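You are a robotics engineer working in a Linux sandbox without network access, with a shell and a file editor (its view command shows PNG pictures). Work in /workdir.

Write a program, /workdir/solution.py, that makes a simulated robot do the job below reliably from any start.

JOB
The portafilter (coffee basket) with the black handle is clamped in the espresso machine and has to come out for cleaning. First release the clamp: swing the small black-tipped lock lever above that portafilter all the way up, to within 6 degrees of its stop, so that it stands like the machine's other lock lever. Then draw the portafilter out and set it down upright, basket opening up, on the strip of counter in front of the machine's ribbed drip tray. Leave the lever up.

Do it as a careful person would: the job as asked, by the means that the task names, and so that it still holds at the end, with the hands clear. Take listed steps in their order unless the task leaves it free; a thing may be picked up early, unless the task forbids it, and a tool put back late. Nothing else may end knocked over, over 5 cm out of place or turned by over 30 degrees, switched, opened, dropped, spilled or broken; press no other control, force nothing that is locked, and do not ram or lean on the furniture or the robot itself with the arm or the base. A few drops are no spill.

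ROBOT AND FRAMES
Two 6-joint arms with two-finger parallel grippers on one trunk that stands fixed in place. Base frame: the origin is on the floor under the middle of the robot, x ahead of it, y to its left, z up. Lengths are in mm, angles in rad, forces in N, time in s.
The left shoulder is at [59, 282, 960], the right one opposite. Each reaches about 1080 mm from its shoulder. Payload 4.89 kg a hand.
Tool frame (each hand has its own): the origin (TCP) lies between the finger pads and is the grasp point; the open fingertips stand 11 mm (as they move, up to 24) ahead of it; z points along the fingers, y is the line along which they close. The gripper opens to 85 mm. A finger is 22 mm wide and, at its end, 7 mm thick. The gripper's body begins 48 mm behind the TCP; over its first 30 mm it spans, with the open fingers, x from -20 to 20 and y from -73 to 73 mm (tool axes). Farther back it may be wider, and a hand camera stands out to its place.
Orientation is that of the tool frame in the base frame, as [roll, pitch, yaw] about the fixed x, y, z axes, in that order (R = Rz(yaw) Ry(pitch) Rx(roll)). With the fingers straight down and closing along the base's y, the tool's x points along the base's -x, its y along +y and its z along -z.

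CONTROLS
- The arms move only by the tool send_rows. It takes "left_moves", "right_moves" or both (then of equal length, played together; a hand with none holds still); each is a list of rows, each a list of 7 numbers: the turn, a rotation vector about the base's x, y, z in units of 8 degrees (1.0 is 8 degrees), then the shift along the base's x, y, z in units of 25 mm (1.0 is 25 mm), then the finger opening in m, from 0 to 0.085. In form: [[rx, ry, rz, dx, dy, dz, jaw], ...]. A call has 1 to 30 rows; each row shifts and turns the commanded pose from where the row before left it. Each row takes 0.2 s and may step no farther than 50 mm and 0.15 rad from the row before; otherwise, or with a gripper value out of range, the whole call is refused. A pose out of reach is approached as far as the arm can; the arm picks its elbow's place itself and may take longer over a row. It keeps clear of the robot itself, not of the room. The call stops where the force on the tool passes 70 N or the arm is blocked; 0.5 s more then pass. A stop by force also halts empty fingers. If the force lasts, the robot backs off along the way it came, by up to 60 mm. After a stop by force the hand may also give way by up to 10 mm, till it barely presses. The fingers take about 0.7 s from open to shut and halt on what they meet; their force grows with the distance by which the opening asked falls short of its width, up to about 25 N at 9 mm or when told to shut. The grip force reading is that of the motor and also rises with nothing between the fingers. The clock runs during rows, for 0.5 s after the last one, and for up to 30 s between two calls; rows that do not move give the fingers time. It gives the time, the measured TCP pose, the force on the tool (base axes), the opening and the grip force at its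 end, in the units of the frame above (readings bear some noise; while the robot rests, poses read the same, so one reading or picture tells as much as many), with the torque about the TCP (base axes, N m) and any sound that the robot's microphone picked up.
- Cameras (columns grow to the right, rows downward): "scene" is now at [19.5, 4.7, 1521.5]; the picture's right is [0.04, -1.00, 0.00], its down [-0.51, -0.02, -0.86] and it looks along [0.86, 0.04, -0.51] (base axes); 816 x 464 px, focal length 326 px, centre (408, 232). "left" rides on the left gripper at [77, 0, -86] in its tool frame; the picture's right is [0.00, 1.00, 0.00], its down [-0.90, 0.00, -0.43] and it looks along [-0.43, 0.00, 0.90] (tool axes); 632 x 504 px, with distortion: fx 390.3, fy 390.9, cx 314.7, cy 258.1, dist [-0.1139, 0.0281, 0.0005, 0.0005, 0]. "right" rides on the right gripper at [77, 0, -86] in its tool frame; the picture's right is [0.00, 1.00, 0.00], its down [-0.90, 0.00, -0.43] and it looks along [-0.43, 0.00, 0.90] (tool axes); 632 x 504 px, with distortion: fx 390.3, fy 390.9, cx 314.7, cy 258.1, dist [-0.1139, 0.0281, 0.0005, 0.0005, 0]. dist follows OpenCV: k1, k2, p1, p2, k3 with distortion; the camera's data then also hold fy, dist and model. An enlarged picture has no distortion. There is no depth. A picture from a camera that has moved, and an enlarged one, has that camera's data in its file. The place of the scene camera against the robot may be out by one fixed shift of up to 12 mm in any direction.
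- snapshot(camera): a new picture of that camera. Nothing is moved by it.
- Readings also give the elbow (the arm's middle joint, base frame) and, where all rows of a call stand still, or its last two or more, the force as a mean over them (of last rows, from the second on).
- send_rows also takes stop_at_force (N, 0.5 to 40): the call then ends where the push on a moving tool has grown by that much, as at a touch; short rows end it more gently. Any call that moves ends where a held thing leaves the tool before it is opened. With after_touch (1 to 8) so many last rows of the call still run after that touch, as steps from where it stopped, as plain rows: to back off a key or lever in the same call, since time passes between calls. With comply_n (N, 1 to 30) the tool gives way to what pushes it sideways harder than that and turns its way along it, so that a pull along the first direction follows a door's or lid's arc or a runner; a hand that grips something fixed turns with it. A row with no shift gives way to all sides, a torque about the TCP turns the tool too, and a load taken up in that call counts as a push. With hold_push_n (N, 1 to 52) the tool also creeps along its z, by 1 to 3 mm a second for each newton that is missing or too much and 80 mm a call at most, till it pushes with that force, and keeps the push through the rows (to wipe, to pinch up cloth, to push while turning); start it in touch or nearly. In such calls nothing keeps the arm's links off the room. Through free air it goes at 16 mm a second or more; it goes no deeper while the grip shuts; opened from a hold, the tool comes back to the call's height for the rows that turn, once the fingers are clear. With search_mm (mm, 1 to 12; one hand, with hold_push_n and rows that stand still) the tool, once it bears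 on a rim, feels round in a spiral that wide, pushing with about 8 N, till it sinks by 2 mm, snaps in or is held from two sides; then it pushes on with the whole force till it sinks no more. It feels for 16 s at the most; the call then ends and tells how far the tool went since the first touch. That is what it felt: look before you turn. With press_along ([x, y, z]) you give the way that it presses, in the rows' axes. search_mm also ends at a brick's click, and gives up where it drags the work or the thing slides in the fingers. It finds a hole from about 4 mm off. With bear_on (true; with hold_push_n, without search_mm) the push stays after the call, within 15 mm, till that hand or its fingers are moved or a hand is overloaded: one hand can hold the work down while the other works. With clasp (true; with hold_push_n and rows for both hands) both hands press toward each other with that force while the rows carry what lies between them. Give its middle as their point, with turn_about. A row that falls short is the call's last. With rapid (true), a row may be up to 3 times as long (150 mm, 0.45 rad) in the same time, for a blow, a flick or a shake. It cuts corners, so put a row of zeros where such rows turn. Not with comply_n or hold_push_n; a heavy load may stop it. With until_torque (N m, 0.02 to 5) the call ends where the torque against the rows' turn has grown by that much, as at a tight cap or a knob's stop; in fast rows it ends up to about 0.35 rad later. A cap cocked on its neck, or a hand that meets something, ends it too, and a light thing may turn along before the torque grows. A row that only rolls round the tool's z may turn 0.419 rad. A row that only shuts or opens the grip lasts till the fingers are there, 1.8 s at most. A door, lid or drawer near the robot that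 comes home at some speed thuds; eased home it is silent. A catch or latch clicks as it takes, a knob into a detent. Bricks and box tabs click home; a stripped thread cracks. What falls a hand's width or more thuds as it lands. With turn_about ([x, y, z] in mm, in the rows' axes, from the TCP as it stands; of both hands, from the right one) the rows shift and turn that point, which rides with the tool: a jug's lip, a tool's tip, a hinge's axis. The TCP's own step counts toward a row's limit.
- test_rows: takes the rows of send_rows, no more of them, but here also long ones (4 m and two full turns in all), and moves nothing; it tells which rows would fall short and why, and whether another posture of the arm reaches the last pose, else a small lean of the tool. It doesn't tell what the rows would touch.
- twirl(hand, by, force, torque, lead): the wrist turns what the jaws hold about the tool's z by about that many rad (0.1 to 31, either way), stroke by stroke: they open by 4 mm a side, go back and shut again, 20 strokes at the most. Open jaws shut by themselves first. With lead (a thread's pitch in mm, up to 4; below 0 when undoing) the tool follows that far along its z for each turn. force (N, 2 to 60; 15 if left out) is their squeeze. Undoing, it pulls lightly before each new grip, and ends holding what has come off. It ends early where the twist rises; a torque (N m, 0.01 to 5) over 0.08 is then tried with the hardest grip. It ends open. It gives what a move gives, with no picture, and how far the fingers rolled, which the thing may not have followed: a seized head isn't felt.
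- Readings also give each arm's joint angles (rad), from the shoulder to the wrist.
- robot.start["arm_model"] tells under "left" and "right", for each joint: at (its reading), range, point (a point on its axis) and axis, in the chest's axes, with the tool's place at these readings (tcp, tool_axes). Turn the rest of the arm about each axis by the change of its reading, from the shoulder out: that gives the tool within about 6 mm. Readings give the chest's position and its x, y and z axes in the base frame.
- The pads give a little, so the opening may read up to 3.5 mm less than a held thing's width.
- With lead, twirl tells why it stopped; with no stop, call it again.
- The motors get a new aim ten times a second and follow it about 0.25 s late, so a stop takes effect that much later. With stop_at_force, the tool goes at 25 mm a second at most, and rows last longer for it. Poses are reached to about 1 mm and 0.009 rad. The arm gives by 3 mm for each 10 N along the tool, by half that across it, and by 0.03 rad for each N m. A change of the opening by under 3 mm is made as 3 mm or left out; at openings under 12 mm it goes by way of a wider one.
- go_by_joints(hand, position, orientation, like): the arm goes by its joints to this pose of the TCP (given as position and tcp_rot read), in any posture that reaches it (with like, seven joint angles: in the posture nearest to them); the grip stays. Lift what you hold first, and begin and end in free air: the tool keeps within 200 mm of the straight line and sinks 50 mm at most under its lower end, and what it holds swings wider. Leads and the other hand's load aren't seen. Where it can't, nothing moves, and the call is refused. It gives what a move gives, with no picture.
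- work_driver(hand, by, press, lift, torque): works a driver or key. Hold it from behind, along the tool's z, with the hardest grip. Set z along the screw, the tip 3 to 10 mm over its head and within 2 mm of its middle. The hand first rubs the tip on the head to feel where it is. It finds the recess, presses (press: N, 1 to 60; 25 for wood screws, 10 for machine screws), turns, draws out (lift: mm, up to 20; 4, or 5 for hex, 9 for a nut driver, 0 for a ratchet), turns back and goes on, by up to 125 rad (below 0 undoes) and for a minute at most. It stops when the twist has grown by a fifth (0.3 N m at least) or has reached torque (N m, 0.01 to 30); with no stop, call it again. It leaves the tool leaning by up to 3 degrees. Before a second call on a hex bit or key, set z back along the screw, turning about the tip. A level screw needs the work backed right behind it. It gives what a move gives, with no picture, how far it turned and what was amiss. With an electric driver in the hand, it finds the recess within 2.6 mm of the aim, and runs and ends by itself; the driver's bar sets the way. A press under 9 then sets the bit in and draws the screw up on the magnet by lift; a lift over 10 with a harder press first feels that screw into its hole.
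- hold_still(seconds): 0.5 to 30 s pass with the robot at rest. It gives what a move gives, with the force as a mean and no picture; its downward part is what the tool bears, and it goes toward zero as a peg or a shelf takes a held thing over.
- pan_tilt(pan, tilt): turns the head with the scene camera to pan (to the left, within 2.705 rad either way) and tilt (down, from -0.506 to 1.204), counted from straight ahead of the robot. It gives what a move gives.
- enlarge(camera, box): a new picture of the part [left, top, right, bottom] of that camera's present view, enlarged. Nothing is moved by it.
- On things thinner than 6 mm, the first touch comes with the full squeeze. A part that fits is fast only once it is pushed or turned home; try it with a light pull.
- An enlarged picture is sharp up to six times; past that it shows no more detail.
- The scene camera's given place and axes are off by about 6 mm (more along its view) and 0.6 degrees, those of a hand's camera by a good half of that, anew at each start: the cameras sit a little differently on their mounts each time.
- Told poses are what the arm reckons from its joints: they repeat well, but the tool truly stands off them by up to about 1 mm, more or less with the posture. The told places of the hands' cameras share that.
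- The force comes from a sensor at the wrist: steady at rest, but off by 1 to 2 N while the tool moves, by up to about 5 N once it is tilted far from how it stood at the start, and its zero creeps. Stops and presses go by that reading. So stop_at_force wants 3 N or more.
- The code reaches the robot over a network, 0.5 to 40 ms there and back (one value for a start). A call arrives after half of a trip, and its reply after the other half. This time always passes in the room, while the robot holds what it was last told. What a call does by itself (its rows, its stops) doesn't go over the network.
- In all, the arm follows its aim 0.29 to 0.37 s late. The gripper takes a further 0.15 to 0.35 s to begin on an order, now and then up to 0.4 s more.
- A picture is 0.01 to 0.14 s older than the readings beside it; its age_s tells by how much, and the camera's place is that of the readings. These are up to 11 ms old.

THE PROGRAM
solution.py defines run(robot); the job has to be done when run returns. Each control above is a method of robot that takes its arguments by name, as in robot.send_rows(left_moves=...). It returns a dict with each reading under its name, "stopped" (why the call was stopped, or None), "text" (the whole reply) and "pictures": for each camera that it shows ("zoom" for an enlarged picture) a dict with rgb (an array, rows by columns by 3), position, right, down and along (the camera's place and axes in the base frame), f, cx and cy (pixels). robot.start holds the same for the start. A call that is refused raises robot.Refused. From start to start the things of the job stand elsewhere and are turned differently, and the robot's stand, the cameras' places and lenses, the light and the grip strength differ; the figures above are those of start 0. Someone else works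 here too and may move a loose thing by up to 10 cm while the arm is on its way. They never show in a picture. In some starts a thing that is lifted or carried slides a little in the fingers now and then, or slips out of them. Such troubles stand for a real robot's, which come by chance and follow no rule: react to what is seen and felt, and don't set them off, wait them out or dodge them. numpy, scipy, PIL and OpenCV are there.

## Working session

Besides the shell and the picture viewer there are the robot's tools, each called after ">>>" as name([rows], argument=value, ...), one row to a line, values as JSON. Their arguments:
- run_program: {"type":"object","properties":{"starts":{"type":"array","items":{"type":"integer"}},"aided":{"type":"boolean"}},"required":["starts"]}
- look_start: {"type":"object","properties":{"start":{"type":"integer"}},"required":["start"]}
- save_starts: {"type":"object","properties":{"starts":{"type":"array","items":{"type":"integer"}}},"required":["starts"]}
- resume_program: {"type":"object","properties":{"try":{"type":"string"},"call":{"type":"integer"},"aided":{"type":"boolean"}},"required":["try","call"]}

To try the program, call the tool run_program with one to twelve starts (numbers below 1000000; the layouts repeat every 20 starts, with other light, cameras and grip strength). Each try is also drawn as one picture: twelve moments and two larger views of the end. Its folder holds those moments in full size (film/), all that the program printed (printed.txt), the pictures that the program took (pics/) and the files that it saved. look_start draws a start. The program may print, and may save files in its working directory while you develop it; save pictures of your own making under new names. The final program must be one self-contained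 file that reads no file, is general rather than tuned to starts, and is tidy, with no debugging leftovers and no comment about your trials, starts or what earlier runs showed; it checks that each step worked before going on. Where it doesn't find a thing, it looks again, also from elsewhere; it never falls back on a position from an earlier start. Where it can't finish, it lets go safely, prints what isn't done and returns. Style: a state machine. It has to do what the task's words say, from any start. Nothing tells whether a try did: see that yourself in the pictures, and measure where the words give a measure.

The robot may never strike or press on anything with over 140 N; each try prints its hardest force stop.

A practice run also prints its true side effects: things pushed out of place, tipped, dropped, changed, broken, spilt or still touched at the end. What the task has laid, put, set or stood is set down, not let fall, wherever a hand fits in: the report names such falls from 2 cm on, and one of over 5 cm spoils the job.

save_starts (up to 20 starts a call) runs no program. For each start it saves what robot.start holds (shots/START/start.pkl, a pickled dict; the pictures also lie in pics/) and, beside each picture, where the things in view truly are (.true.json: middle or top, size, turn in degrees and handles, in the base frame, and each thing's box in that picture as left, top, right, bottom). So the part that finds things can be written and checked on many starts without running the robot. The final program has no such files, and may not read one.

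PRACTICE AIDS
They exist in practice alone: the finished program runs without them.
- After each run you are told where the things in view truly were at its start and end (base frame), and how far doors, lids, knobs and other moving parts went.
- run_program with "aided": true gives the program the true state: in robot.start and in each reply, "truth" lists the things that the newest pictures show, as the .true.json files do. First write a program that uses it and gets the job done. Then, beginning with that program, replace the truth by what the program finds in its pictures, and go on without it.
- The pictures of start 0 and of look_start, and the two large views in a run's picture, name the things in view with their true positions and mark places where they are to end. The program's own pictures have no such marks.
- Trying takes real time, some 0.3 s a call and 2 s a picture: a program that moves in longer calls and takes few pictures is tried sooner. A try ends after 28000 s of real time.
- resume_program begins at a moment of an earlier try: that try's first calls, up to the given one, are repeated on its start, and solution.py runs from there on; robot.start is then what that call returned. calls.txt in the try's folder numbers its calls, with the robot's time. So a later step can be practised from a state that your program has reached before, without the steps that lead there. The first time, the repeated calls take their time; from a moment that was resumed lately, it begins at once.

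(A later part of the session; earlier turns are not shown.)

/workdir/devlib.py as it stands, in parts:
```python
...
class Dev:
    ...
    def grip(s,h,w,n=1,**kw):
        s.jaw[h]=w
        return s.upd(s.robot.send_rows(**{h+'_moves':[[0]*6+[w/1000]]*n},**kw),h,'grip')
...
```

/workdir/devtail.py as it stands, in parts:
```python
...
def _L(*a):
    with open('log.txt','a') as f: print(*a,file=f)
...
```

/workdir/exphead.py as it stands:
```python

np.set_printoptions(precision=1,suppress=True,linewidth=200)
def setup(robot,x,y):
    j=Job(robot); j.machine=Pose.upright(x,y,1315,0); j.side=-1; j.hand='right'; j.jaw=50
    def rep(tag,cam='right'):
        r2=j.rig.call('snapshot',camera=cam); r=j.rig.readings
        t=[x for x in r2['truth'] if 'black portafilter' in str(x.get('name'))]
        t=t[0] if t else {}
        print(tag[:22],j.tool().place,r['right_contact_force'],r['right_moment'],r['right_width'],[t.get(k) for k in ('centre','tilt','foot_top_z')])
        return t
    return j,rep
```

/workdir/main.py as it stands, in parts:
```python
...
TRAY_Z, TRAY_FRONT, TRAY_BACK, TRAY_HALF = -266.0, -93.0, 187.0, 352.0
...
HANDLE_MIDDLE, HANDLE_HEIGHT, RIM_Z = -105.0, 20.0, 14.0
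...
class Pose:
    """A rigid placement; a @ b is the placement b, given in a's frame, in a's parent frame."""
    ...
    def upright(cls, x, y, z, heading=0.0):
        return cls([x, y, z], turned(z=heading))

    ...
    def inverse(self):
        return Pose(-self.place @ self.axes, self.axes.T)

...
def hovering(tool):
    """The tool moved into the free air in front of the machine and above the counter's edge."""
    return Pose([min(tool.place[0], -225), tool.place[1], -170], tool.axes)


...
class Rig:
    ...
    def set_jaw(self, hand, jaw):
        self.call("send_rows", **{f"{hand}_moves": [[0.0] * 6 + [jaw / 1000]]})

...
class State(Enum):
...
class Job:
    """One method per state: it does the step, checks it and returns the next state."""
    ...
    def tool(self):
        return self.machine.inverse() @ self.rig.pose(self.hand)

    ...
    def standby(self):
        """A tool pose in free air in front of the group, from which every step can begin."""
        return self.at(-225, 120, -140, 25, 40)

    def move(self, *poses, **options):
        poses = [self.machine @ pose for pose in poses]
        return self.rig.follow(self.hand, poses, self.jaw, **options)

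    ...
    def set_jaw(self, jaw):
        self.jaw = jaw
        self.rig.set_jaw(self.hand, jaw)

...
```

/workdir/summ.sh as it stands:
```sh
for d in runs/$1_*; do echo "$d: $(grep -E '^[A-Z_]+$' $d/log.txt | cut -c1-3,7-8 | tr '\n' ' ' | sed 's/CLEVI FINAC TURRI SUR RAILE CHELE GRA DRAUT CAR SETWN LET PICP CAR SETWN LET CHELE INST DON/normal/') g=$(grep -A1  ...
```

```bash
cd /workdir && ls runs/026_start110 runs/026_start110/film; cat runs/026_start110/calls.txt | cut -c1-150; cat runs/026_start110/log.txt | cut -c1-200
```

```text
runs/026_start110:
calls.txt
data.pkl
film
film.png
log.txt
pics
printed.txt
solution.py

runs/026_start110/film:
00_0s.png
01_7s.png
02_13s.png
03_28s.png
04_39s.png
05_52s.png
06_58s.png
07_70s.png
08_81s.png
09_94s.png
10_100s.png
11_103s.png
1 2.8 s send_rows
2 6.0 s send_rows
3 7.1 s pan_tilt
4 7.1 s snapshot
5 8.5 s enlarge
6 13.4 s go_by_joints
7 15.0 s send_rows
8 15.0 s snapshot
9 17.8 s send_rows
10 17.8 s snapshot
11 22.0 s send_rows
12 22.0 s snapshot
13 24.6 s send_rows
14 28.2 s send_rows
15 33.7 s send_rows
16 35.5 s send_rows
17 36.8 s send_rows
18 36.8 s snapshot
19 38.9 s send_rows
20 38.9 s snapshot
21 42.5 s send_rows
22 46.3 s send_rows
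23 47.5 s send_rows
24 52.3 s send_rows
25 55.9 s send_rows
26 57.9 s send_rows
27 60.3 s send_rows
28 63.9 s send_rows
29 65.6 s send_rows
30 67.7 s send_rows
31 69.8 s send_rows
32 71.6 s send_rows
33 71.6 s test_rows
34 75.6 s send_rows
35 75.6 s snapshot
36 75.9 s test_rows
37 77.5 s send_rows
38 80.3 s send_rows
39 81.5 s send_rows
40 82.3 s send_rows
41 84.5 s send_rows
42 85.5 s send_rows
43 87.7 s send_rows
44 89.1 s send_rows
45 90.9 s send_rows
46 92.2 s send_rows
47 94.2 s send_rows
48 96.4 s send_rows
49 96.4 s snapshot
50 100.3 s send_rows
51 101.4 s pan_tilt
52 101.4 s snapshot
53 102.6 s enlarge
54 102.6 s enlarge
CLEAR_VIEW
   1 send_rows 2.8 [289.5, 419.4, 1370.1] F [0.2, -0.2, 0.2] M [0.03, 0.03, 0.01] w 85.2 g 0.0   
   2 send_rows 6.0 [290.4, -420.2, 1370.0] F [0.2, 0.5, 0.3] M [-0.08, 0.04, 0.01] w 85.2 g 0.1   
FIND_MACHINE
   3 pan_tilt 7.1 [290.5, -420.1, 1370.1] F [0.2, 0.7, 0.1] M [-0.09, 0.04, 0.01] w 85.2 g 0.0   
      search_panel (Pose([ 610.   100.  1311.7],0.0), 0.9007791876792908) 1.3s
      fit_panel (Pose([ 619.92  101.76 1310.47],0.8), np.float64(0.9284064665127021)) 0.0s
        best find_machine [(-1, 0.93)]
   MACHINE Pose([ 619.92  101.76 1310.47],0.8) [0. 0. 0. 0. 0. 0.] 3
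TURN_WRIST
   6 go_by_joints 13.4 [-245.17 -170.44  -49.87] F [-1.8, 1.4, 6.5] M [-0.3, 0.8, -0.24] w 85.2 g 0.0   
SURVEY
   7 send_rows 15.0 [-215.23 -124.14   29.93] F [-3.0, 1.1, 6.3] M [-0.41, 0.73, -0.31] w 85.2 g 0.1   
      search_panel (Pose([ 619.81  109.76 1314.47],0.8), 0.8753072023391724) 0.1s
   9 send_rows 17.8 [-199.75 -125.45  -60.07] F [-1.3, 1.7, 7.1] M [-0.12, 0.93, -0.24] w 85.2 g 0.1   
   11 send_rows 22.0 [-199.55 -125.45  -59.97] F [-1.6, 1.9, 6.6] M [-0.11, 0.85, -0.27] w 85.2 g 0.0   
      survey (array([  2.73,  -0.27,  -0.03,  -0.74, -31.18,  -0.39,  -1.38,   2.91,   0.2 ,  -0.1 ,   0.09]), array([0.88, 0.97, 0.89, 0.86, 0.91, 0.86, 0.86, 0.95, 0.79]))
   MACHINE Pose([ 622.54  109.53 1314.44],0.0) [-0.39 -1.38  2.91  0.2  -0.1   0.09] 3
RAISE_LEVER
   13 send_rows 24.6 [-142.13 -125.33  -78.94] F [-1.1, 2.0, 6.9] M [-0.03, 0.93, -0.27] w 0.0 g 27.9   
   14 send_rows 28.2 [ -71.63 -124.78  -79.14] F [-1.2, 1.8, 6.7] M [-0.03, 0.89, -0.23] w 0.0 g 28.8   
   15 send_rows 33.7 [ -77.53 -125.77    6.26] F [-0.8, 2.3, 4.3] M [-0.04, 0.86, -0.26] w 0.0 g 28.8 stopped in row 24 (right hand): the force on the tool changed by as much as was asked; the command
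   16 send_rows 35.5 [-158.23 -125.02   -3.54] F [-0.9, 2.3, 6.5] M [-0.02, 0.88, -0.3] w 0.0 g 27.7   
CHECK_LEVER
   17 send_rows 36.8 [-189.24 -150.1    24.56] F [-1.8, 1.6, 6.9] M [-0.19, 0.9, -0.23] w 85.2 g 0.0   
      fit_lever (np.float64(23.82069745738515), np.float64(1.0)) 0.0s
GRASP
   19 send_rows 38.9 [-165.45 -160.11 -109.84] F [-1.0, 1.0, 5.0] M [-0.22, 0.51, -0.12] w 50.5 g 0.1   
        best grasp [(Pose([  66.66 -124.62 -124.8 ],0.2), 0.94), (Pose([  37.11 -125.24 -124.8 ],0.2), 0.49)]
   21 send_rows 42.5 [ -91.86 -171.06 -124.64] F [-3.7, 1.0, 6.7] M [-0.58, 0.72, -0.43] w 50.5 g 0.1   
   22 send_rows 46.3 [ -28.22 -123.81 -124.24] F [-3.4, 0.8, 6.5] M [-0.55, 0.68, -0.36] w 50.5 g 0.0   
   23 send_rows 47.5 [ -28.32 -123.71 -124.54] F [-3.4, 0.8, 6.5] M [-0.56, 0.62, -0.35] w 25.2 g 39.2   
DRAW_OUT
   24 send_rows 52.3 [-126.13 -124.24 -123.84] F [-3.2, 1.2, 2.7] M [-0.53, 1.05, -0.39] w 25.2 g 38.9   
CARRY
   25 send_rows 55.9 [-126.13   13.46 -228.44] F [-3.4, 1.0, 6.3] M [-0.53, 1.05, -0.39] w 25.2 g 39.2   
   26 send_rows 57.9 [-112.87  101.25 -230.94] F [-5.3, 0.3, 5.0] M [-0.83, 0.54, -0.74] w 25.2 g 39.2   
   27 send_rows 60.3 [-251.97  101.14 -230.74] F [-4.4, 0.5, 5.1] M [-0.85, 0.55, -0.66] w 25.2 g 39.1   
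SET_DOWN
   28 send_rows 63.9 [-251.87  101.14 -306.04] F [-4.6, 0.5, 5.6] M [-0.93, 0.6, -0.64] w 25.2 g 38.9   
   29 send_rows 65.6 [-252.87  101.85 -315.14] F [-5.5, -0.4, 7.8] M [-0.73, 0.12, -0.71] w 25.2 g 39.3   
LET_GO
   30 send_rows 67.7 [-252.77  101.85 -318.44] F [-4.9, 0.5, 5.3] M [-0.71, 0.25, -0.71] w 50.5 g 0.0   
   31 send_rows 69.8 [-284.82   28.87 -318.84] F [-4.7, 0.9, 4.8] M [-0.63, 0.23, -0.7] w 50.5 g 0.1   
   32 send_rows 71.6 [-285.22   28.27 -170.44] F [-4.5, 0.9, 5.1] M [-0.66, 0.23, -0.68] w 50.5 g 0.0   
PICK_UP
   33 send_rows 75.6 [-308.59   68.38 -242.44] F [-1.9, 0.0, 5.0] M [-0.36, 0.39, -0.11] w 85.2 g 0.1   
        best search_portafilter [(Pose([-170.75  149.78 -315.  ],31.1), 0.96), (Pose([-197.73   65.47 -315.07],46.0), 0.58), (Pose([-209.31  224.15 -314.97],133.5), 0.2)]
      search_portafilter Pose([-170.75  149.78 -315.  ],31.1) 0.3s
   35 send_rows 77.5 [-280.28   83.86 -264.24] F [-2.5, 0.3, 4.9] M [-0.38, 0.36, -0.15] w 50.5 g 0.1   
   36 send_rows 80.3 [-257.27   98.05 -311.44] F [-2.7, 0.6, 4.8] M [-0.39, 0.36, -0.21] w 50.5 g 0.1   
   37 send_rows 81.5 [-257.27   98.05 -311.54] F [-2.4, 0.4, 5.7] M [-0.39, 0.38, -0.18] w 26.5 g 38.4   
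CARRY
   38 send_rows 82.3 [-256.97   97.95 -296.54] F [-2.1, 0.2, -0.3] M [-0.53, 0.66, -0.15] w 26.5 g 37.7   
   39 send_rows 84.5 [-186.8    58.2  -296.24] F [-4.3, 0.2, -0.3] M [-0.88, 0.12, -0.5] w 26.5 g 38.1   
SET_DOWN
   40 send_rows 85.5 [-186.8    58.3  -301.84] F [-3.6, 0.0, -1.2] M [-0.81, 0.11, -0.45] w 26.5 g 38.1   
   41 send_rows 87.7 [-186.9    57.9  -311.94] F [-3.8, -0.5, 1.2] M [-0.62, 0.03, -0.47] w 26.5 g 38.3 stopped in row 7 (right hand): the force on the tool changed by as much as was asked; the comman
LET_GO
   42 send_rows 89.1 [-186.8    58.   -311.64] F [-3.6, -0.1, 3.0] M [-0.36, -0.1, -0.43] w 50.0 g 0.1   
   43 send_rows 90.9 [-198.52   33.61 -263.44] F [-3.8, 0.0, 3.4] M [-0.41, -0.08, -0.46] w 50.0 g 0.0   
   44 send_rows 92.2 [-225.32   32.93 -170.24] F [-3.6, 0.3, 2.9] M [-0.37, -0.1, -0.46] w 50.0 g 0.0   
   45 send_rows 94.2 [-224.22 -119.67 -139.44] F [-1.3, 0.2, 3.9] M [-0.24, 0.25, -0.06] w 50.0 g 0.1   
CHECK_LEVER
   46 send_rows 96.4 [-190.54 -150.     24.66] F [-1.9, 1.6, 6.4] M [-0.18, 0.83, -0.25] w 85.2 g 0.0   
      fit_lever (np.float64(23.896712819637447), np.float64(0.9714285714285714)) 0.0s
INSPECT
   48 send_rows 100.3 [-214.66 -329.68  -89.44] F [-0.6, 0.3, 3.4] M [-0.12, 0.26, 0.0] w 85.2 g 0.0   
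   49 pan_tilt 101.4 [-214.66 -329.28  -89.54] F [-0.7, 0.4, 3.7] M [-0.13, 0.28, -0.03] w 85.2 g 0.0   
      search_panel (Pose([ 620.88   97.17 1311.8 ],2.0), 0.8817936778068542) 1.1s
      fit_panel (Pose([ 618.07   99.99 1310.81],0.8), np.float64(0.9552238805970149)) 0.0s
        best search_portafilter [(Pose([-141.25  155.45 -314.96],65.2), 0.94), (Pose([-210.77   54.76 -315.  ],15.2), 0.44), (Pose([-174.35    7.9  -315.01],-90.0), 0.37)]
      search_portafilter Pose([-141.25  155.45 -314.96],65.2) 0.4s
      opens_upward True 0.0s
DONE
```

View /workdir/runs/026_start110/film.png

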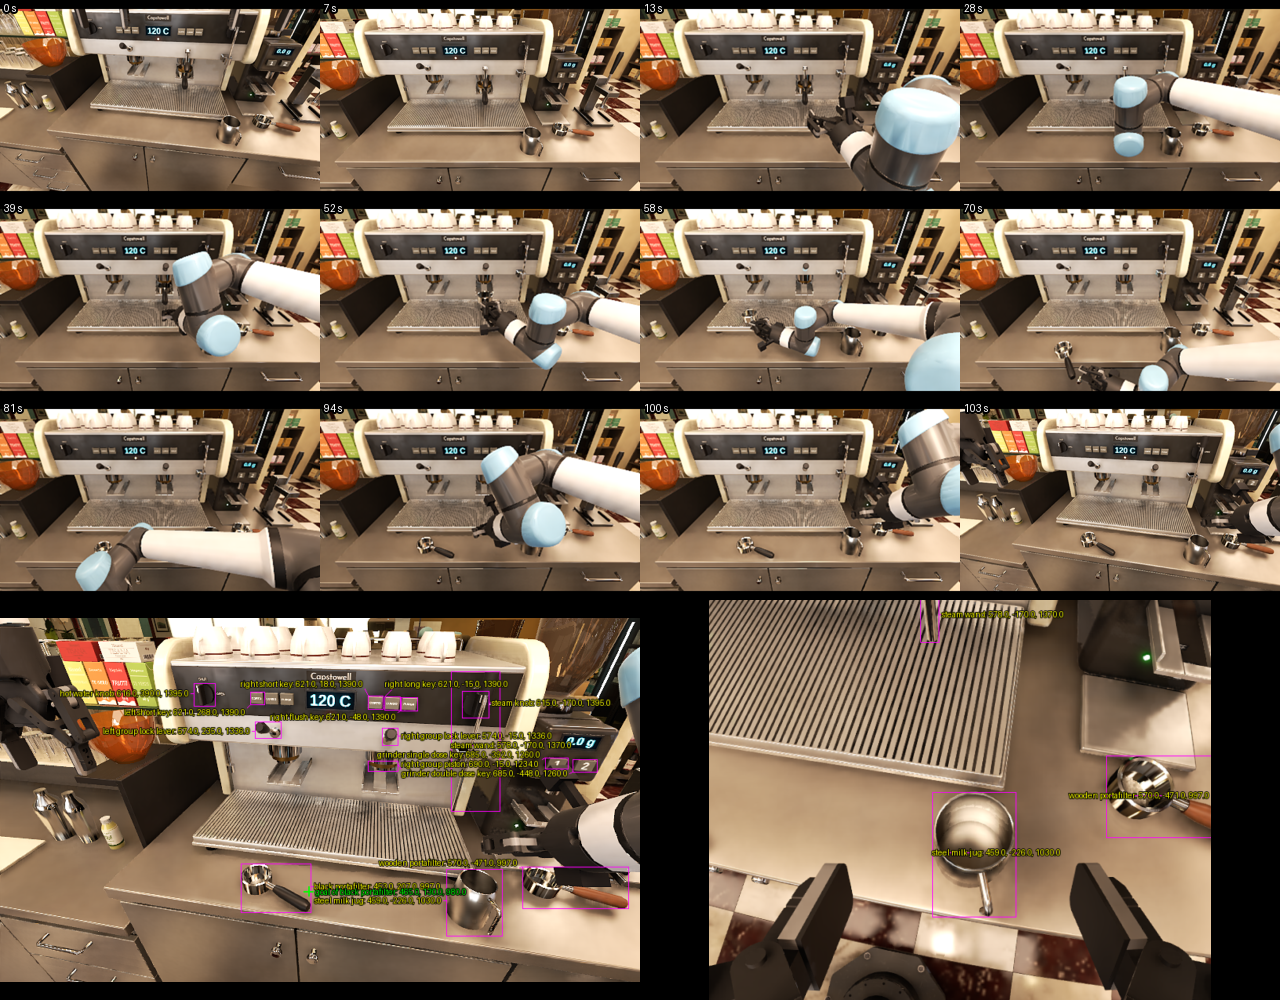

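```bash
cd /workdir && cat > stage1.py <<'EOF'

# ---- staged: the portafilter is left on the tray during the first carry
_carry=Job.carry
def _staged(s):
    if s.visits[State.CARRY]>1: return _carry(s)
    import random
    rnd=random.Random(int(s.machine.place[0]*100))
    y,h,x=rnd.uniform(-140,120),rnd.uniform(-15,30),rnd.uniform(-40,-10)
    _L('   STAGED',x,y,h)
    start=s.tool()@s.grip.inverse()
    s.move(Pose([start.place[0],y,TRAY_Z+HANDLE_HEIGHT+25],start.axes)@s.grip,Pose.upright(x,y,TRAY_Z+HANDLE_HEIGHT+12,h)@s.grip,step=16,swing=0.08)
    s.portafilter=s.tool()@s.grip.inverse()
    return State.LET_GO
Job.carry=_staged
EOF
cat main.py devtail.py stage1.py > solution.py
```

```text
(no output)
```

>>> run_program(starts=[110,103,91])

```text
start 110: the program ran to its end; ended at 154 s after 88 calls; force stops 0; side effects: none; picture: runs/027_start110/film.png
truly, at the start (base frame, mm): right group lock lever middle [577.0, -15.0, 1287.0], turned to 55.0 degrees (shut 0.0, open 55.0); black portafilter middle [631.0, -15.0, 1187.0], turned -90.0 degrees; coffee station edge top [465.0, 130.0, 980.0], turned -90.0 degrees; steam wand middle [578.0, -170.0, 1370.0], slid to 0.0 (shut 0.0, open 105.0); steam knob middle [615.0, -170.0, 1395.0], turned to 0.0 degrees (shut 0.0, open 90.0); left group lock lever middle [574.0, 235.0, 1336.0], turned to 0.0 degrees (shut 0.0, open 55.0); right flush key middle [621.0, -48.0, 1390.0], slid to -0.0 (shut 0.0, open 4.0); left flush key middle [621.0, 202.0, 1390.0], slid to -0.0 (shut 0.0, open 4.0); right long key middle [621.0, -15.0, 1390.0], slid to -0.0 (shut 0.0, open 4.0); left long key middle [621.0, 235.0, 1390.0], slid to -0.0 (shut 0.0, open 4.0); left short key middle [621.0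, 268.0, 1390.0], slid to -0.0 (shut 0.0, open 4.0); right short key middle [621.0, 18.0, 1390.0], slid to -0.0 (shut 0.0, open 4.0); espresso cup middle [699.0, -105.0, 1486.0], turned 180.0 degrees; hot water knob middle [616.0, 390.0, 1395.0], turned to 0.0 degrees (shut 0.0, open 90.0); left group piston middle [690.0, 235.0, 1234.0], slid to 0.0 (shut 0.0, open 28.0); right group piston middle [690.0, -15.0, 1207.0], slid to 27.7 (shut 0.0, open 28.0)
truly, at the end (base frame, mm): right group lock lever middle [574.0, -15.0, 1336.0], turned to 0.0 degrees (shut 0.0, open 55.0); black portafilter middle [453.0, 208.0, 997.0], turned -24.0 degrees; coffee station edge top [465.0, 130.0, 980.0], turned -90.0 degrees; steel milk jug middle [459.0, -226.0, 1030.0], turned 20.0 degrees; steam wand middle [578.0, -170.0, 1370.0], slid to 0.0 (shut 0.0, open 105.0); steam knob middle [615.0, -170.0, 1395.0], turned to 0.0 degrees (shut 0.0, open 90.0); right flush key middle [621.0, -48.0, 1390.0], slid to -0.0 (shut 0.0, open 4.0); hot water knob middle [616.0, 390.0, 1395.0], turned to 0.0 degrees (shut 0.0, open 90.0); grinder single dose key middle [685.0, -392.0, 1260.0], slid to -0.0 (shut 0.0, open 4.0); right long key middle [621.0, -15.0, 1390.0], slid to -0.0 (shut 0.0, open 4.0); left group lock lever middle [574.0, 235.0, 1336.0], turned to 0.0 degrees (shut 0.0, open 55.0); right group piston middle [690.0, -15.0, 1234.0], slid to 0.0 (shut 0.0, open 28.0); wooden portafilter middle [570.0, -471.0, 997.0], turned -15.0 degrees; right short key middle [621.0, 18.0, 1390.0], slid to -0.0 (shut 0.0, open 4.0); grinder double dose key middle [685.0, -448.0, 1260.0], slid to -0.0 (shut 0.0, open 4.0); left short key middle [621.0, 268.0, 1390.0], slid to -0.0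 (shut 0.0, open 4.0)
truly, parts that move: right group lock lever turns from 0 (shut) to 55 (open) degrees: 55 at the start, -0 to 55 on the way, 0 at the end; steam wand slides from 0 (shut) to 105 (open) mm: 0 at the start, 0 to 0 on the way, 0 at the end; steam knob turns from 0 (shut) to 90 (open) degrees: 0 at the start, 0 to 0 on the way, 0 at the end; left group lock lever turns from 0 (shut) to 55 (open) degrees: 0 at the start, 0 to 0 on the way, 0 at the end; right flush key slides from 0 (shut) to 4 (open) mm: -0 at the start, -0 to -0 on the way, -0 at the end; left flush key slides from 0 (shut) to 4 (open) mm: -0 at the start, -0 to -0 on the way, -0 at the end; right long key slides from 0 (shut) to 4 (open) mm: -0 at the start, -0 to -0 on the way, -0 at the end; left long key slides from 0 (shut) to 4 (open) mm: -0 at the start, -0 to -0 on the way, -0 at the end

start 103: the program ran to its end; ended at 160 s after 88 calls; force stops 0; side effects: none; picture: runs/027_start103/film.png
truly, at the start (base frame, mm): right group lock lever middle [627.0, -15.0, 1287.0], turned to 55.0 degrees (shut 0.0, open 55.0); black portafilter middle [681.0, -15.0, 1187.0], turned -90.0 degrees; coffee station edge top [515.0, 130.0, 980.0], turned -90.0 degrees; steam wand middle [628.0, -170.0, 1370.0], slid to 0.0 (shut 0.0, open 105.0); left group lock lever middle [624.0, 235.0, 1336.0], turned to 0.0 degrees (shut 0.0, open 55.0); steam knob middle [665.0, -170.0, 1395.0], turned to 0.0 degrees (shut 0.0, open 90.0); right flush key middle [671.0, -48.0, 1390.0], slid to -0.0 (shut 0.0, open 4.0); right long key middle [671.0, -15.0, 1390.0], slid to -0.0 (shut 0.0, open 4.0); left flush key middle [671.0, 202.0, 1390.0], slid to -0.0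 (shut 0.0, open 4.0); right short key middle [671.0, 18.0, 1390.0], slid to -0.0 (shut 0.0, open 4.0); left long key middle [671.0, 235.0, 1390.0], slid to -0.0 (shut 0.0, open 4.0); left short key middle [671.0, 268.0, 1390.0], slid to -0.0 (shut 0.0, open 4.0); espresso cup middle [749.0, -105.0, 1486.0], turned 180.0 degrees; espresso cup middle [749.0, -18.0, 1486.0], turned 180.0 degrees; cappuccino cup middle [749.0, 170.0, 1491.0], turned 180.0 degrees; espresso cup middle [749.0, 69.0, 1486.0], turned 180.0 degrees
truly, at the end (base frame, mm): right group lock lever middle [624.0, -15.0, 1336.0], turned to 0.0 degrees (shut 0.0, open 55.0); black portafilter middle [502.0, 205.0, 997.0], turned -24.0 degrees; coffee station edge top [515.0, 130.0, 980.0], turned -90.0 degrees; steel milk jug middle [509.0, -226.0, 1030.0], turned 20.0 degrees; steam wand middle [628.0, -170.0, 1370.0], slid to 0.0 (shut 0.0, open 105.0); steam knob middle [665.0, -170.0, 1395.0], turned to 0.0 degrees (shut 0.0, open 90.0); right flush key middle [671.0, -48.0, 1390.0], slid to -0.0 (shut 0.0, open 4.0); grinder single dose key middle [735.0, -392.0, 1260.0], slid to -0.0 (shut 0.0, open 4.0); right long key middle [671.0, -15.0, 1390.0], slid to -0.0 (shut 0.0, open 4.0); right group piston middle [740.0, -15.0, 1234.0], slid to 0.0 (shut 0.0, open 28.0); right short key middle [671.0, 18.0, 1390.0], slid to -0.0 (shut 0.0, open 4.0); grinder double dose key middle [735.0, -448.0, 1260.0], slid to -0.0 (shut 0.0, open 4.0); hot water knob middle [666.0, 390.0, 1395.0], turned to 0.0 degrees (shut 0.0, open 90.0); left group lock lever middle [624.0, 235.0, 1336.0], turned to 0.0 degrees (shut 0.0, open 55.0); left short key middle [671.0, 268.0, 1390.0], slid to -0.0 (shut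 0.0, open 4.0); espresso cup middle [749.0, -105.0, 1486.0], turned 180.0 degrees
truly, parts that move: right group lock lever turns from 0 (shut) to 55 (open) degrees: 55 at the start, -0 to 55 on the way, 0 at the end; steam wand slides from 0 (shut) to 105 (open) mm: 0 at the start, 0 to 0 on the way, 0 at the end; left group lock lever turns from 0 (shut) to 55 (open) degrees: 0 at the start, 0 to 0 on the way, 0 at the end; steam knob turns from 0 (shut) to 90 (open) degrees: 0 at the start, 0 to 0 on the way, 0 at the end; right flush key slides from 0 (shut) to 4 (open) mm: -0 at the start, -0 to -0 on the way, -0 at the end; right long key slides from 0 (shut) to 4 (open) mm: -0 at the start, -0 to -0 on the way, -0 at the end; left flush key slides from 0 (shut) to 4 (open) mm: -0 at the start, -0 to -0 on the way, -0 at the end; right short key slides from 0 (shut) to 4 (open) mm: -0 at the start, -0 to -0 on the way, -0 at the end

start 91: the program ran to its end; ended at 107 s after 58 calls; force stops 0; side effects: none; picture: runs/027_start91/film.png
truly, at the start (base frame, mm): right group lock lever middle [677.0, -15.0, 1287.0], turned to 55.0 degrees (shut 0.0, open 55.0); black portafilter middle [731.0, -15.0, 1187.0], turned -90.0 degrees; coffee station edge top [565.0, 130.0, 980.0], turned -90.0 degrees; steam wand middle [678.0, -170.0, 1370.0], slid to 0.0 (shut 0.0, open 105.0); left group lock lever middle [674.0, 235.0, 1336.0], turned to 0.0 degrees (shut 0.0, open 55.0); steam knob middle [715.0, -170.0, 1395.0], turned to 0.0 degrees (shut 0.0, open 90.0); right flush key middle [721.0, -48.0, 1390.0], slid to -0.0 (shut 0.0, open 4.0); left flush key middle [721.0, 202.0, 1390.0], slid to -0.0 (shut 0.0, open 4.0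); right long key middle [721.0, -15.0, 1390.0], slid to -0.0 (shut 0.0, open 4.0); left long key middle [721.0, 235.0, 1390.0], slid to -0.0 (shut 0.0, open 4.0); right short key middle [721.0, 18.0, 1390.0], slid to -0.0 (shut 0.0, open 4.0); left short key middle [721.0, 268.0, 1390.0], slid to -0.0 (shut 0.0, open 4.0); espresso cup middle [799.0, -105.0, 1486.0], turned 180.0 degrees; hot water knob middle [716.0, 390.0, 1395.0], turned to 0.0 degrees (shut 0.0, open 90.0); cappuccino cup middle [799.0, 170.0, 1491.0], turned 180.0 degrees; espresso cup middle [799.0, -18.0, 1486.0], turned 180.0 degrees
truly, at the end (base frame, mm): right group lock lever middle [674.0, -15.0, 1336.0], turned to 0.0 degrees (shut 0.0, open 55.0); black portafilter middle [552.0, 207.0, 997.0], turned -24.0 degrees; coffee station edge top [565.0, 130.0, 980.0], turned -90.0 degrees; steel milk jug middle [559.0, -226.0, 1030.0], turned 20.0 degrees; steam wand middle [678.0, -170.0, 1370.0], slid to 0.0 (shut 0.0, open 105.0); steam knob middle [715.0, -170.0, 1395.0], turned to 0.0 degrees (shut 0.0, open 90.0); right flush key middle [721.0, -48.0, 1390.0], slid to -0.0 (shut 0.0, open 4.0); grinder single dose key middle [785.0, -392.0, 1260.0], slid to -0.0 (shut 0.0, open 4.0); wooden portafilter middle [670.0, -422.0, 997.0], turned -15.0 degrees; right long key middle [721.0, -15.0, 1390.0], slid to -0.0 (shut 0.0, open 4.0); right group piston middle [790.0, -15.0, 1234.0], slid to 0.0 (shut 0.0, open 28.0); right short key middle [721.0, 18.0, 1390.0], slid to -0.0 (shut 0.0, open 4.0); grinder double dose key middle [785.0, -448.0, 1260.0], slid to -0.0 (shut 0.0, open 4.0); espresso cup middle [799.0, -105.0, 1486.0], turned 180.0 degrees; bean hopper gate middle [839.0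, -420.0, 1376.0], slid to 35.0 (shut 0.0, open 35.0); hot water knob middle [716.0, 390.0, 1395.0], turned to 0.0 degrees (shut 0.0, open 90.0)
truly, parts that move: right group lock lever turns from 0 (shut) to 55 (open) degrees: 55 at the start, -0 to 55 on the way, 0 at the end; steam wand slides from 0 (shut) to 105 (open) mm: 0 at the start, 0 to 0 on the way, 0 at the end; left group lock lever turns from 0 (shut) to 55 (open) degrees: 0 at the start, 0 to 0 on the way, 0 at the end; steam knob turns from 0 (shut) to 90 (open) degrees: 0 at the start, 0 to 0 on the way, 0 at the end; right flush key slides from 0 (shut) to 4 (open) mm: -0 at the start, -0 to -0 on the way, -0 at the end; left flush key slides from 0 (shut) to 4 (open) mm: -0 at the start, -0 to -0 on the way, -0 at the end; right long key slides from 0 (shut) to 4 (open) mm: -0 at the start, -0 to -0 on the way, -0 at the end; left long key slides from 0 (shut) to 4 (open) mm: -0 at the start, -0 to -0 on the way, -0 at the end
```

```bash
cd /workdir && bash summ.sh 027; sed -n '/^DRAW_OUT/,$p' runs/027_start91/log.txt | cut -c1-260; echo ------; sed -n '/^DRAW_OUT/,$p' runs/027_start110/log.txt | cut -c1-200
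```

```text
runs/027_start103: CLEVI FINAC TURRI SUR RAILE CHELE GRA DRAUT CAR LET CHELE INST PICP CAR SETWN LET PICP CAR SETWN LET PICP CAR SETWN LET CHELE INST DON  g= g 22.4 reach=0 lost=0 Pose([ 673.33  109.7  1314.63],0.2) [ 3 
runs/027_start110: CLEVI FINAC TURRI SUR RAILE CHELE GRA DRAUT CAR LET CHELE INST PICP CAR SETWN LET PICP CAR SETWN LET PICP CAR SETWN LET CHELE INST DON  g= g 38.5 reach=0 lost=0 Pose([ 622.1   109.46 1314.15],0.1) [-0 
runs/027_start91: CLEVI FINAC TURRI SUR RAILE CHELE GRA DRAUT CAR LET CHELE INST PICP CAR SETWN LET CHELE INST DON  g= g 37.6 reach=0 lost=0 Pose([ 722.43  110.13 1315.01],0.2) [-0 
DRAW_OUT
   24 send_rows 52.7 [-126.26 -123.8  -124.41] F [-0.4, 1.2, -6.2] M [0.14, 0.11, -0.2] w 25.1 g 37.6   
CARRY
   STAGED -12.460420655354088 -103.69530224922804 -7.2329945876632875
   25 send_rows 56.0 [-106.28  -91.95 -232.61] F [-1.1, 0.6, -2.6] M [0.13, 0.06, -0.17] w 25.1 g 37.9   
LET_GO
   26 send_rows 57.2 [-105.98  -92.05 -231.51] F [-1.3, 0.8, -4.7] M [0.11, -0.27, -0.19] w 50.5 g 1.2   
   27 send_rows 60.5 [-176.88 -130.06 -233.51] F [-1.0, 1.5, -2.3] M [0.07, -0.24, -0.27] w 50.5 g 0.0   
   28 send_rows 61.9 [-225.28 -129.34 -170.21] F [-1.5, 0.9, -3.6] M [0.06, -0.27, -0.26] w 50.5 g 0.7   
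   29 send_rows 65.5 [-224.45 -119.84 -140.31] F [-0.1, 0.9, -1.7] M [-0.01, -0.16, -0.11] w 50.5 g 0.1   
CHECK_LEVER
   30 send_rows 67.7 [-190.93 -149.63   25.09] F [-2.4, 0.8, -2.8] M [-0.05, -0.35, -0.22] w 85.1 g 0.0   
      fit_lever (np.float64(24.0205247690588), np.float64(0.9428571428571428)) 0.0s
INSPECT
   32 send_rows 71.6 [-215.11 -330.36  -89.41] F [-0.7, 1.2, -1.3] M [-0.11, -0.17, -0.16] w 85.1 g 0.0   
   33 pan_tilt 72.7 [-214.91 -330.06  -89.51] F [-0.7, 1.2, -1.7] M [-0.1, -0.21, -0.15] w 85.1 g 0.0   
      search_panel (Pose([ 701.89  107.   1320.  ],0.7), 0.8928593397140503) 0.9s
      fit_panel (Pose([ 703.75  106.59 1318.61],0.8), np.float64(0.9693877551020408)) 0.0s
        best search_portafilter [(Pose([-140.84 -109.61 -315.01],-21.7), 0.93), (Pose([-217.62   51.1  -315.03],12.8), 0.38), (Pose([-125.29 -159.56 -315.04],-39.0), 0.35)]
      search_portafilter Pose([-140.84 -109.61 -315.01],-21.7) 0.3s
      opens_upward True 0.0s
PICK_UP
   37 send_rows 77.7 [-290.07  -49.86 -243.51] F [-3.1, 0.7, -1.3] M [-0.18, -0.31, 0.03] w 85.1 g 0.1   
        best search_portafilter [(Pose([-144.68 -113.53 -314.99],-21.5), 0.95), (Pose([-173.98  -33.48 -315.13],-36.2), 0.53), (Pose([-217.49 -143.99 -315.03],-8.4), 0.49)]
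      search_portafilter Pose([-144.68 -113.53 -314.99],-21.5) 0.2s
   39 send_rows 79.6 [-263.01  -66.14 -264.01] F [-3.5, 0.4, -1.2] M [-0.16, -0.32, 0.12] w 50.5 g 0.1   
   40 send_rows 82.4 [-239.14  -76.6  -312.31] F [-3.3, 1.1, -0.9] M [-0.17, -0.27, 0.01] w 50.2 g 0.1   
   41 send_rows 83.8 [-239.14  -76.5  -312.51] F [-4.3, 0.4, -1.0] M [-0.15, -0.37, -0.03] w 27.4 g 37.5   
CARRY
   42 send_rows 84.6 [-238.54  -76.9  -297.71] F [-3.0, 0.5, -6.0] M [-0.02, 0.07, 0.05] w 27.4 g 37.1   
   43 send_rows 89.2 [-187.18   59.26 -297.21] F [1.3, 0.6, -6.4] M [-0.2, 0.17, 0.11] w 27.4 g 36.8   
SET_DOWN
   44 send_rows 90.2 [-186.48   57.16 -301.91] F [1.6, 1.0, -6.5] M [-0.22, 0.19, 0.13] w 27.4 g 37.3   
   45 send_rows 92.3 [-187.08   58.36 -312.51] F [1.7, 1.0, -3.5] M [-0.12, 0.12, 0.1] w 27.4 g 36.7 stopped in row 7 (right hand): the force on the tool changed by as much as was asked; the commanded pose now l  
LET_GO
   46 send_rows 93.6 [-187.18   58.46 -312.51] F [1.7, 0.8, -1.6] M [0.14, 0.03, 0.15] w 50.2 g 0.1   
   47 send_rows 95.4 [-198.04   33.69 -265.41] F [1.5, 0.8, -1.4] M [0.11, 0.03, 0.12] w 50.2 g 0.1   
   48 send_rows 96.8 [-224.94   33.76 -169.71] F [1.6, 1.3, -2.1] M [0.16, -0.01, 0.12] w 50.2 g 0.0   
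   49 send_rows 98.8 [-225.05 -120.24 -139.71] F [-0.2, 1.3, -0.9] M [-0.08, -0.08, -0.16] w 50.2 g 0.1   
CHECK_LEVER
   50 send_rows 101.0 [-189.73 -150.03   24.19] F [-2.2, 0.7, -2.5] M [-0.02, -0.31, -0.19] w 84.7 g 0.1   
      fit_lever (np.float64(23.953937679086085), np.float64(0.9714285714285714)) 0.0s
INSPECT
   52 send_rows 105.0 [-214.31 -329.17  -90.31] F [-0.9, 0.8, -1.2] M [-0.08, -0.17, -0.11] w 84.7 g 0.0   
   53 pan_tilt 106.0 [-214.51 -329.06  -89.91] F [-0.9, 0.7, -1.2] M [-0.06, -0.18, -0.09] w 84.7 g 0.1   
      search_panel (Pose([ 701.89  107.   1320.  ],0.7), 0.8921366930007935) 1.0s
      fit_panel (Pose([ 703.77  106.6  1318.6 ],0.7), np.float64(0.9693877551020408)) 0.0s
        best search_portafilter [(Pose([-140.59  154.53 -314.96],65.8), 0.94), (Pose([-215.67   37.2  -315.07],16.8), 0.46), (Pose([-172.78  208.19 -315.01],87.6), 0.42)]
      search_portafilter Pose([-140.59  154.53 -314.96],65.8) 0.3s
      opens_upward True 0.0s
DONE
------
DRAW_OUT
   24 send_rows 52.2 [-126.64 -124.72 -123.95] F [-3.2, 1.3, 1.4] M [-0.53, 1.01, -0.42] w 25.2 g 38.5   
CARRY
   STAGED -10.853942773036135 -28.28937624822521 -2.060443053576117
   25 send_rows 55.8 [-104.43  -24.85 -233.25] F [-3.2, 0.6, 6.8] M [-0.53, 1.1, -0.32] w 25.2 g 39.1   
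LET_GO
   26 send_rows 57.8 [-104.93  -24.95 -232.75] F [-3.1, 0.8, 6.6] M [-0.54, 0.74, -0.33] w 50.5 g 0.1   
   27 send_rows 60.2 [-172.18  -68.27 -233.95] F [-2.8, 1.3, 6.3] M [-0.5, 0.69, -0.38] w 50.5 g 0.1   
   28 send_rows 61.6 [-225.18  -68.41 -170.05] F [-3.0, 1.6, 6.1] M [-0.48, 0.65, -0.41] w 50.5 g 0.0   
   29 send_rows 65.2 [-225.63 -119.11 -140.25] F [-1.3, 0.3, 3.6] M [-0.24, 0.22, -0.08] w 50.5 g 0.2   
CHECK_LEVER
   30 send_rows 67.3 [-189.47 -150.45   25.25] F [-1.6, 2.0, 6.2] M [-0.17, 0.8, -0.31] w 85.2 g 0.0   
      fit_lever (np.float64(24.35570577545755), np.float64(0.9714285714285714)) 0.0s
INSPECT
   32 send_rows 71.4 [-215.47 -329.52  -89.85] F [-0.2, 0.3, 3.6] M [-0.13, 0.33, 0.02] w 85.2 g 0.0   
   33 pan_tilt 72.5 [-215.47 -329.72  -89.55] F [-0.2, 0.6, 3.4] M [-0.14, 0.3, -0.01] w 85.2 g 0.0   
      search_panel (Pose([ 620.88   97.18 1312.  ],2.0), 0.8789247870445251) 1.0s
      fit_panel (Pose([ 618.05   99.76 1310.87],0.9), np.float64(0.945273631840796)) 0.0s
        best search_portafilter [(Pose([  -9.96  -26.14 -245.96],-3.7), 0.96), (Pose([-150.74  -11.84 -315.02],179.5), 0.58), (Pose([ -81.1   279.77 -245.98],91.8), 0.56)]
      search_portafilter Pose([  -9.96  -26.14 -245.96],-3.7) 0.3s
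      opens_upward True 0.0s
PICK_UP
   37 send_rows 77.6 [-171.02  -16.07 -173.65] F [0.1, 1.0, 4.9] M [-0.05, 0.6, -0.09] w 85.2 g 0.1   
        best search_portafilter [(Pose([ -12.9   -30.31 -245.91],-3.0), 0.94), (Pose([ -86.62    2.82 -246.01],176.4), 0.59), (Pose([ -82.02  -81.7  -246.09],10.9), 0.53)]
      search_portafilter Pose([ -12.9   -30.31 -245.91],-3.0) 0.4s
   39 send_rows 79.6 [-140.03  -23.61 -195.45] F [0.0, 0.9, 5.2] M [-0.04, 0.65, -0.07] w 50.5 g 0.1   
   40 send_rows 82.4 [-113.33  -24.34 -242.95] F [-0.5, 1.2, 5.3] M [-0.05, 0.61, -0.09] w 50.5 g 0.0   
   41 send_rows 83.6 [-113.23  -24.24 -242.85] F [-0.2, 1.3, 5.6] M [-0.05, 0.61, -0.08] w 27.5 g 37.5   
CARRY
   42 send_rows 84.5 [-113.03  -25.14 -227.95] F [-0.1, 1.3, 0.4] M [-0.04, 1.0, -0.12] w 27.5 g 37.7   
   43 send_rows 86.7 [-128.49   98.78 -227.55] F [-2.1, 0.5, -0.1] M [-0.58, 0.7, -0.16] w 27.5 g 37.7   
SET_DOWN
   44 send_rows 87.7 [-128.39   97.78 -232.65] F [-2.9, 0.2, 0.0] M [-0.56, 0.68, -0.18] w 27.5 g 37.7   
   45 send_rows 89.8 [-128.39   98.18 -243.35] F [-2.2, 0.7, 3.2] M [-0.53, 0.57, -0.15] w 27.5 g 37.8 stopped in row 7 (right hand): the force on the tool changed by as much as was asked; the command
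LET_GO
   46 send_rows 91.2 [-128.29   98.18 -243.25] F [-2.1, 0.4, 4.5] M [-0.36, 0.34, -0.16] w 50.5 g 0.1   
   47 send_rows 93.0 [-151.8    84.01 -195.15] F [-2.0, 0.4, 4.3] M [-0.34, 0.33, -0.14] w 50.5 g 0.0   
   48 send_rows 94.4 [-224.6    84.19 -170.35] F [-2.0, 0.2, 4.5] M [-0.33, 0.34, -0.14] w 50.5 g 0.1   
PICK_UP
   49 send_rows 95.6 [-179.12   67.34 -173.65] F [-2.5, 0.3, 4.6] M [-0.35, 0.33, -0.19] w 85.2 g 0.1   
        best search_portafilter [(Pose([ -42.44  150.72 -245.93],31.2), 0.98), (Pose([-162.43   62.16 -314.99],-143.6), 0.52), (Pose([  65.14  153.59 -246.07],-10.0), 0.44)]
      search_portafilter Pose([ -42.44  150.72 -245.93],31.2) 0.4s
   51 send_rows 99.8 [-225.77   28.59 -170.55] F [-4.8, 0.6, 5.0] M [-0.64, 0.23, -0.71] w 50.5 g 0.1   
   52 send_rows 101.4 [-155.97   29.21 -245.95] F [-5.1, 0.2, 5.3] M [-0.67, 0.24, -0.73] w 50.5 g 0.0   
   53 send_rows 105.2 [-121.49  101.07 -246.05] F [-4.8, 0.7, 5.2] M [-0.67, 0.23, -0.69] w 50.5 g 0.0   
   54 send_rows 106.5 [-121.29  100.97 -244.65] F [-5.3, -0.2, 8.4] M [-0.6, 0.13, -0.76] w 25.2 g 38.0   
CARRY
   55 send_rows 107.3 [-122.29  100.57 -234.25] F [-4.4, 0.3, 0.4] M [-0.84, 0.51, -0.63] w 25.2 g 38.3   
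   56 send_rows 108.1 [-121.28  101.77 -230.35] F [-5.0, 0.7, -0.3] M [-0.78, 0.49, -0.71] w 25.2 g 38.6   
   57 send_rows 110.5 [-252.08  102.32 -230.45] F [-5.0, 0.3, 0.5] M [-0.88, 0.55, -0.7] w 25.2 g 38.5   
SET_DOWN
   58 send_rows 114.1 [-251.98  102.22 -305.35] F [-5.2, 0.4, 0.7] M [-0.88, 0.55, -0.72] w 25.2 g 38.7   
   59 send_rows 116.2 [-252.69  101.52 -314.55] F [-4.7, 1.0, 2.8] M [-0.76, 0.36, -0.71] w 25.2 g 38.6 stopped in row 7 (right hand): the force on the tool changed by as much as was asked; the comman
LET_GO
   60 send_rows 117.6 [-252.69  101.42 -314.45] F [-4.8, 0.8, 4.8] M [-0.62, 0.21, -0.72] w 50.5 g 0.0   
   61 send_rows 120.0 [-283.97   27.75 -314.55] F [-5.3, 0.6, 4.9] M [-0.64, 0.21, -0.77] w 50.5 g 0.0   
   62 send_rows 121.8 [-284.87   28.15 -168.85] F [-5.1, 0.4, 4.7] M [-0.61, 0.19, -0.75] w 50.5 g 0.1   
PICK_UP
   63 send_rows 125.8 [-308.72   68.88 -243.15] F [-2.2, 0.6, 4.8] M [-0.39, 0.35, -0.18] w 85.2 g 0.2   
        best search_portafilter [(Pose([-173.94  152.23 -315.  ],32.1), 0.96), (Pose([-221.04  174.42 -315.04],16.6), 0.29), (Pose([-176.96  322.27 -315.01],91.5), 0.12)]
      search_portafilter Pose([-173.94  152.23 -315.  ],32.1) 0.3s
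   65 send_rows 127.7 [-282.1    84.35 -263.95] F [-2.7, -0.3, 4.4] M [-0.31, 0.29, -0.13] w 50.5 g 0.1   
   66 send_rows 130.7 [-259.99   98.53 -312.05] F [-2.4, 0.2, 4.5] M [-0.35, 0.31, -0.16] w 50.5 g 0.0   
   67 send_rows 132.0 [-259.79   98.53 -312.15] F [-3.6, -0.5, 5.1] M [-0.34, 0.25, -0.2] w 27.2 g 38.0   
CARRY
   68 send_rows 133.0 [-259.79   97.83 -297.65] F [-2.2, 0.7, -0.2] M [-0.58, 0.65, -0.2] w 27.2 g 37.5   
   69 send_rows 135.2 [-187.23   57.54 -296.35] F [-4.7, -0.4, -1.5] M [-0.75, 0.02, -0.54] w 27.2 g 37.7   
SET_DOWN
   70 send_rows 136.2 [-187.23   58.04 -302.05] F [-4.4, -0.1, -1.1] M [-0.81, 0.06, -0.55] w 27.2 g 37.4   
   71 send_rows 138.4 [-186.93   58.74 -312.65] F [-4.4, -0.7, 2.2] M [-0.54, 0.0, -0.51] w 27.2 g 37.6 stopped in row 7 (right hand): the force on the tool changed by as much as was asked; the comman
LET_GO
   72 send_rows 139.8 [-187.03   58.74 -312.75] F [-3.8, -0.3, 3.6] M [-0.41, -0.08, -0.46] w 50.0 g 0.0   
   73 send_rows 141.6 [-198.66   33.26 -265.25] F [-3.9, -0.1, 3.0] M [-0.36, -0.1, -0.47] w 50.0 g 0.0   
   74 send_rows 143.0 [-224.76   34.99 -170.95] F [-3.8, -0.1, 3.3] M [-0.39, -0.11, -0.48] w 50.0 g 0.0   
   75 send_rows 145.0 [-225.13 -119.91 -139.15] F [-1.4, 0.0, 3.4] M [-0.17, 0.18, -0.04] w 50.0 g 0.0   
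CHECK_LEVER
   76 send_rows 147.2 [-189.67 -150.35   24.75] F [-2.1, 1.4, 6.4] M [-0.18, 0.84, -0.24] w 85.2 g 0.0   
      fit_lever (np.float64(23.92555631178564), np.float64(0.9714285714285714)) 0.0s
INSPECT
   78 send_rows 151.0 [-216.27 -329.82  -89.55] F [-0.6, 0.6, 3.1] M [-0.16, 0.22, -0.02] w 85.2 g 0.1   
   79 pan_tilt 152.0 [-216.17 -329.52  -89.65] F [-0.6, 0.4, 3.2] M [-0.14, 0.24, 0.0] w 85.2 g 0.0   
      search_panel (Pose([ 620.88   97.18 1312.  ],2.0), 0.8806284666061401) 1.4s
      fit_panel (Pose([ 618.06   99.88 1310.88],0.9), np.float64(0.9477611940298507)) 0.0s
        best search_portafilter [(Pose([-141.64  156.45 -314.96],65.1), 0.94), (Pose([-174.47   11.81 -315.  ],-90.0), 0.45), (Pose([-181.12  217.58 -315.02],92.2), 0.38)]
      search_portafilter Pose([-141.64  156.45 -314.96],65.1) 0.4s
      opens_upward True 0.0s
DONE
```

View /workdir/runs/027_start91/film.png

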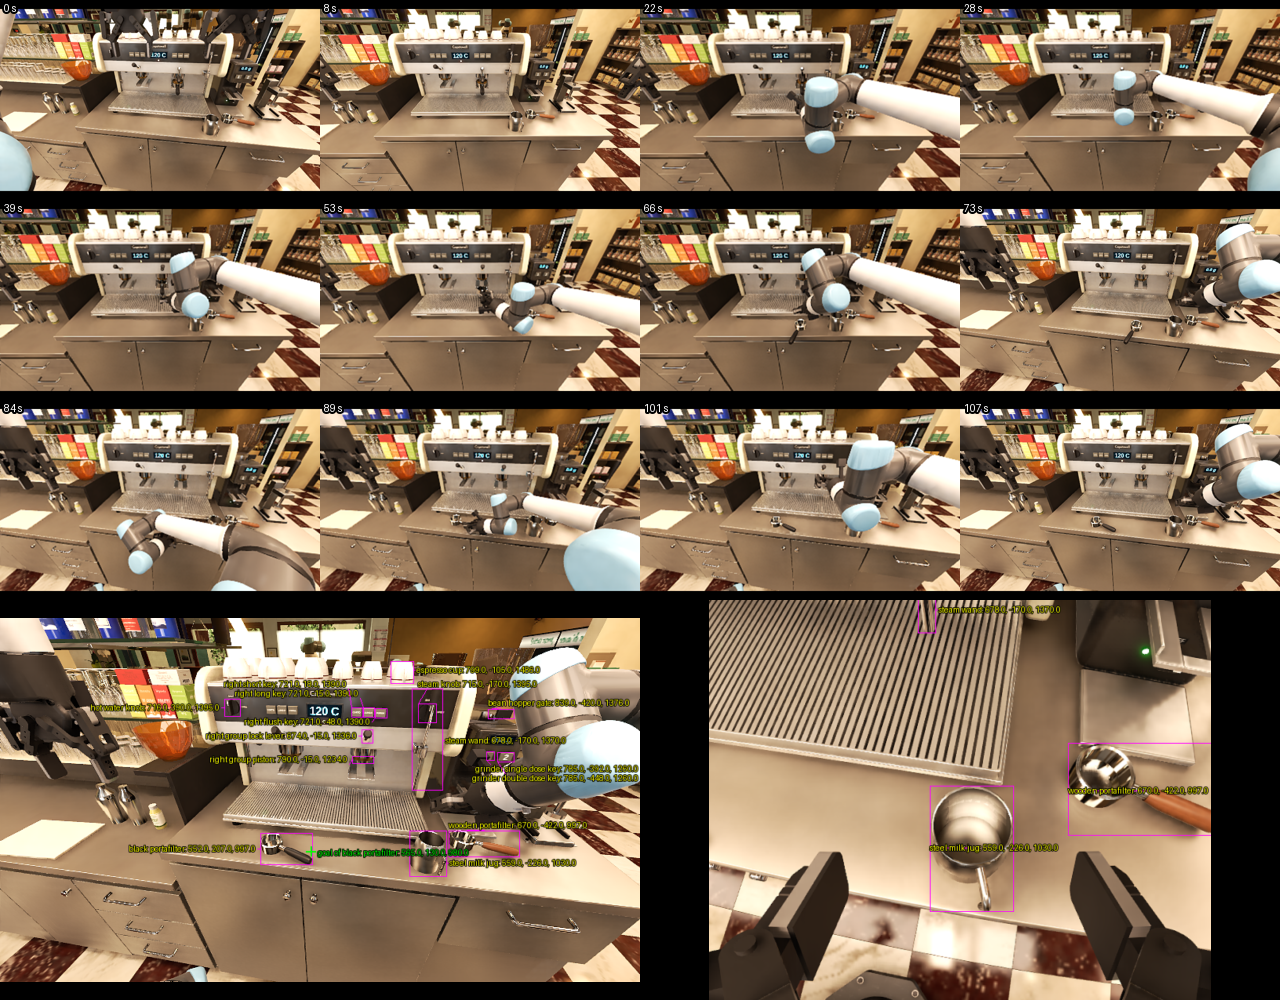

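```bash
cd /workdir && cat > exp2.py <<'EOF'
def run(robot):
    j,rep=setup(robot,723,110)
    rep('start')
    j.set_jaw(50); rep('open')
    t=j.tool()
    for d in (15,30,45,60,80):
        j.move(t@Pose([0,0,-d]),step=10); rep(f'back {d}')
    j.move(hovering(j.tool())); rep('hover')
    j.move(j.standby()); rep('standby'); rep('standby','scene')
EOF
cat main.py exphead.py exp2.py > solution.py
```

```text
(no output)
```

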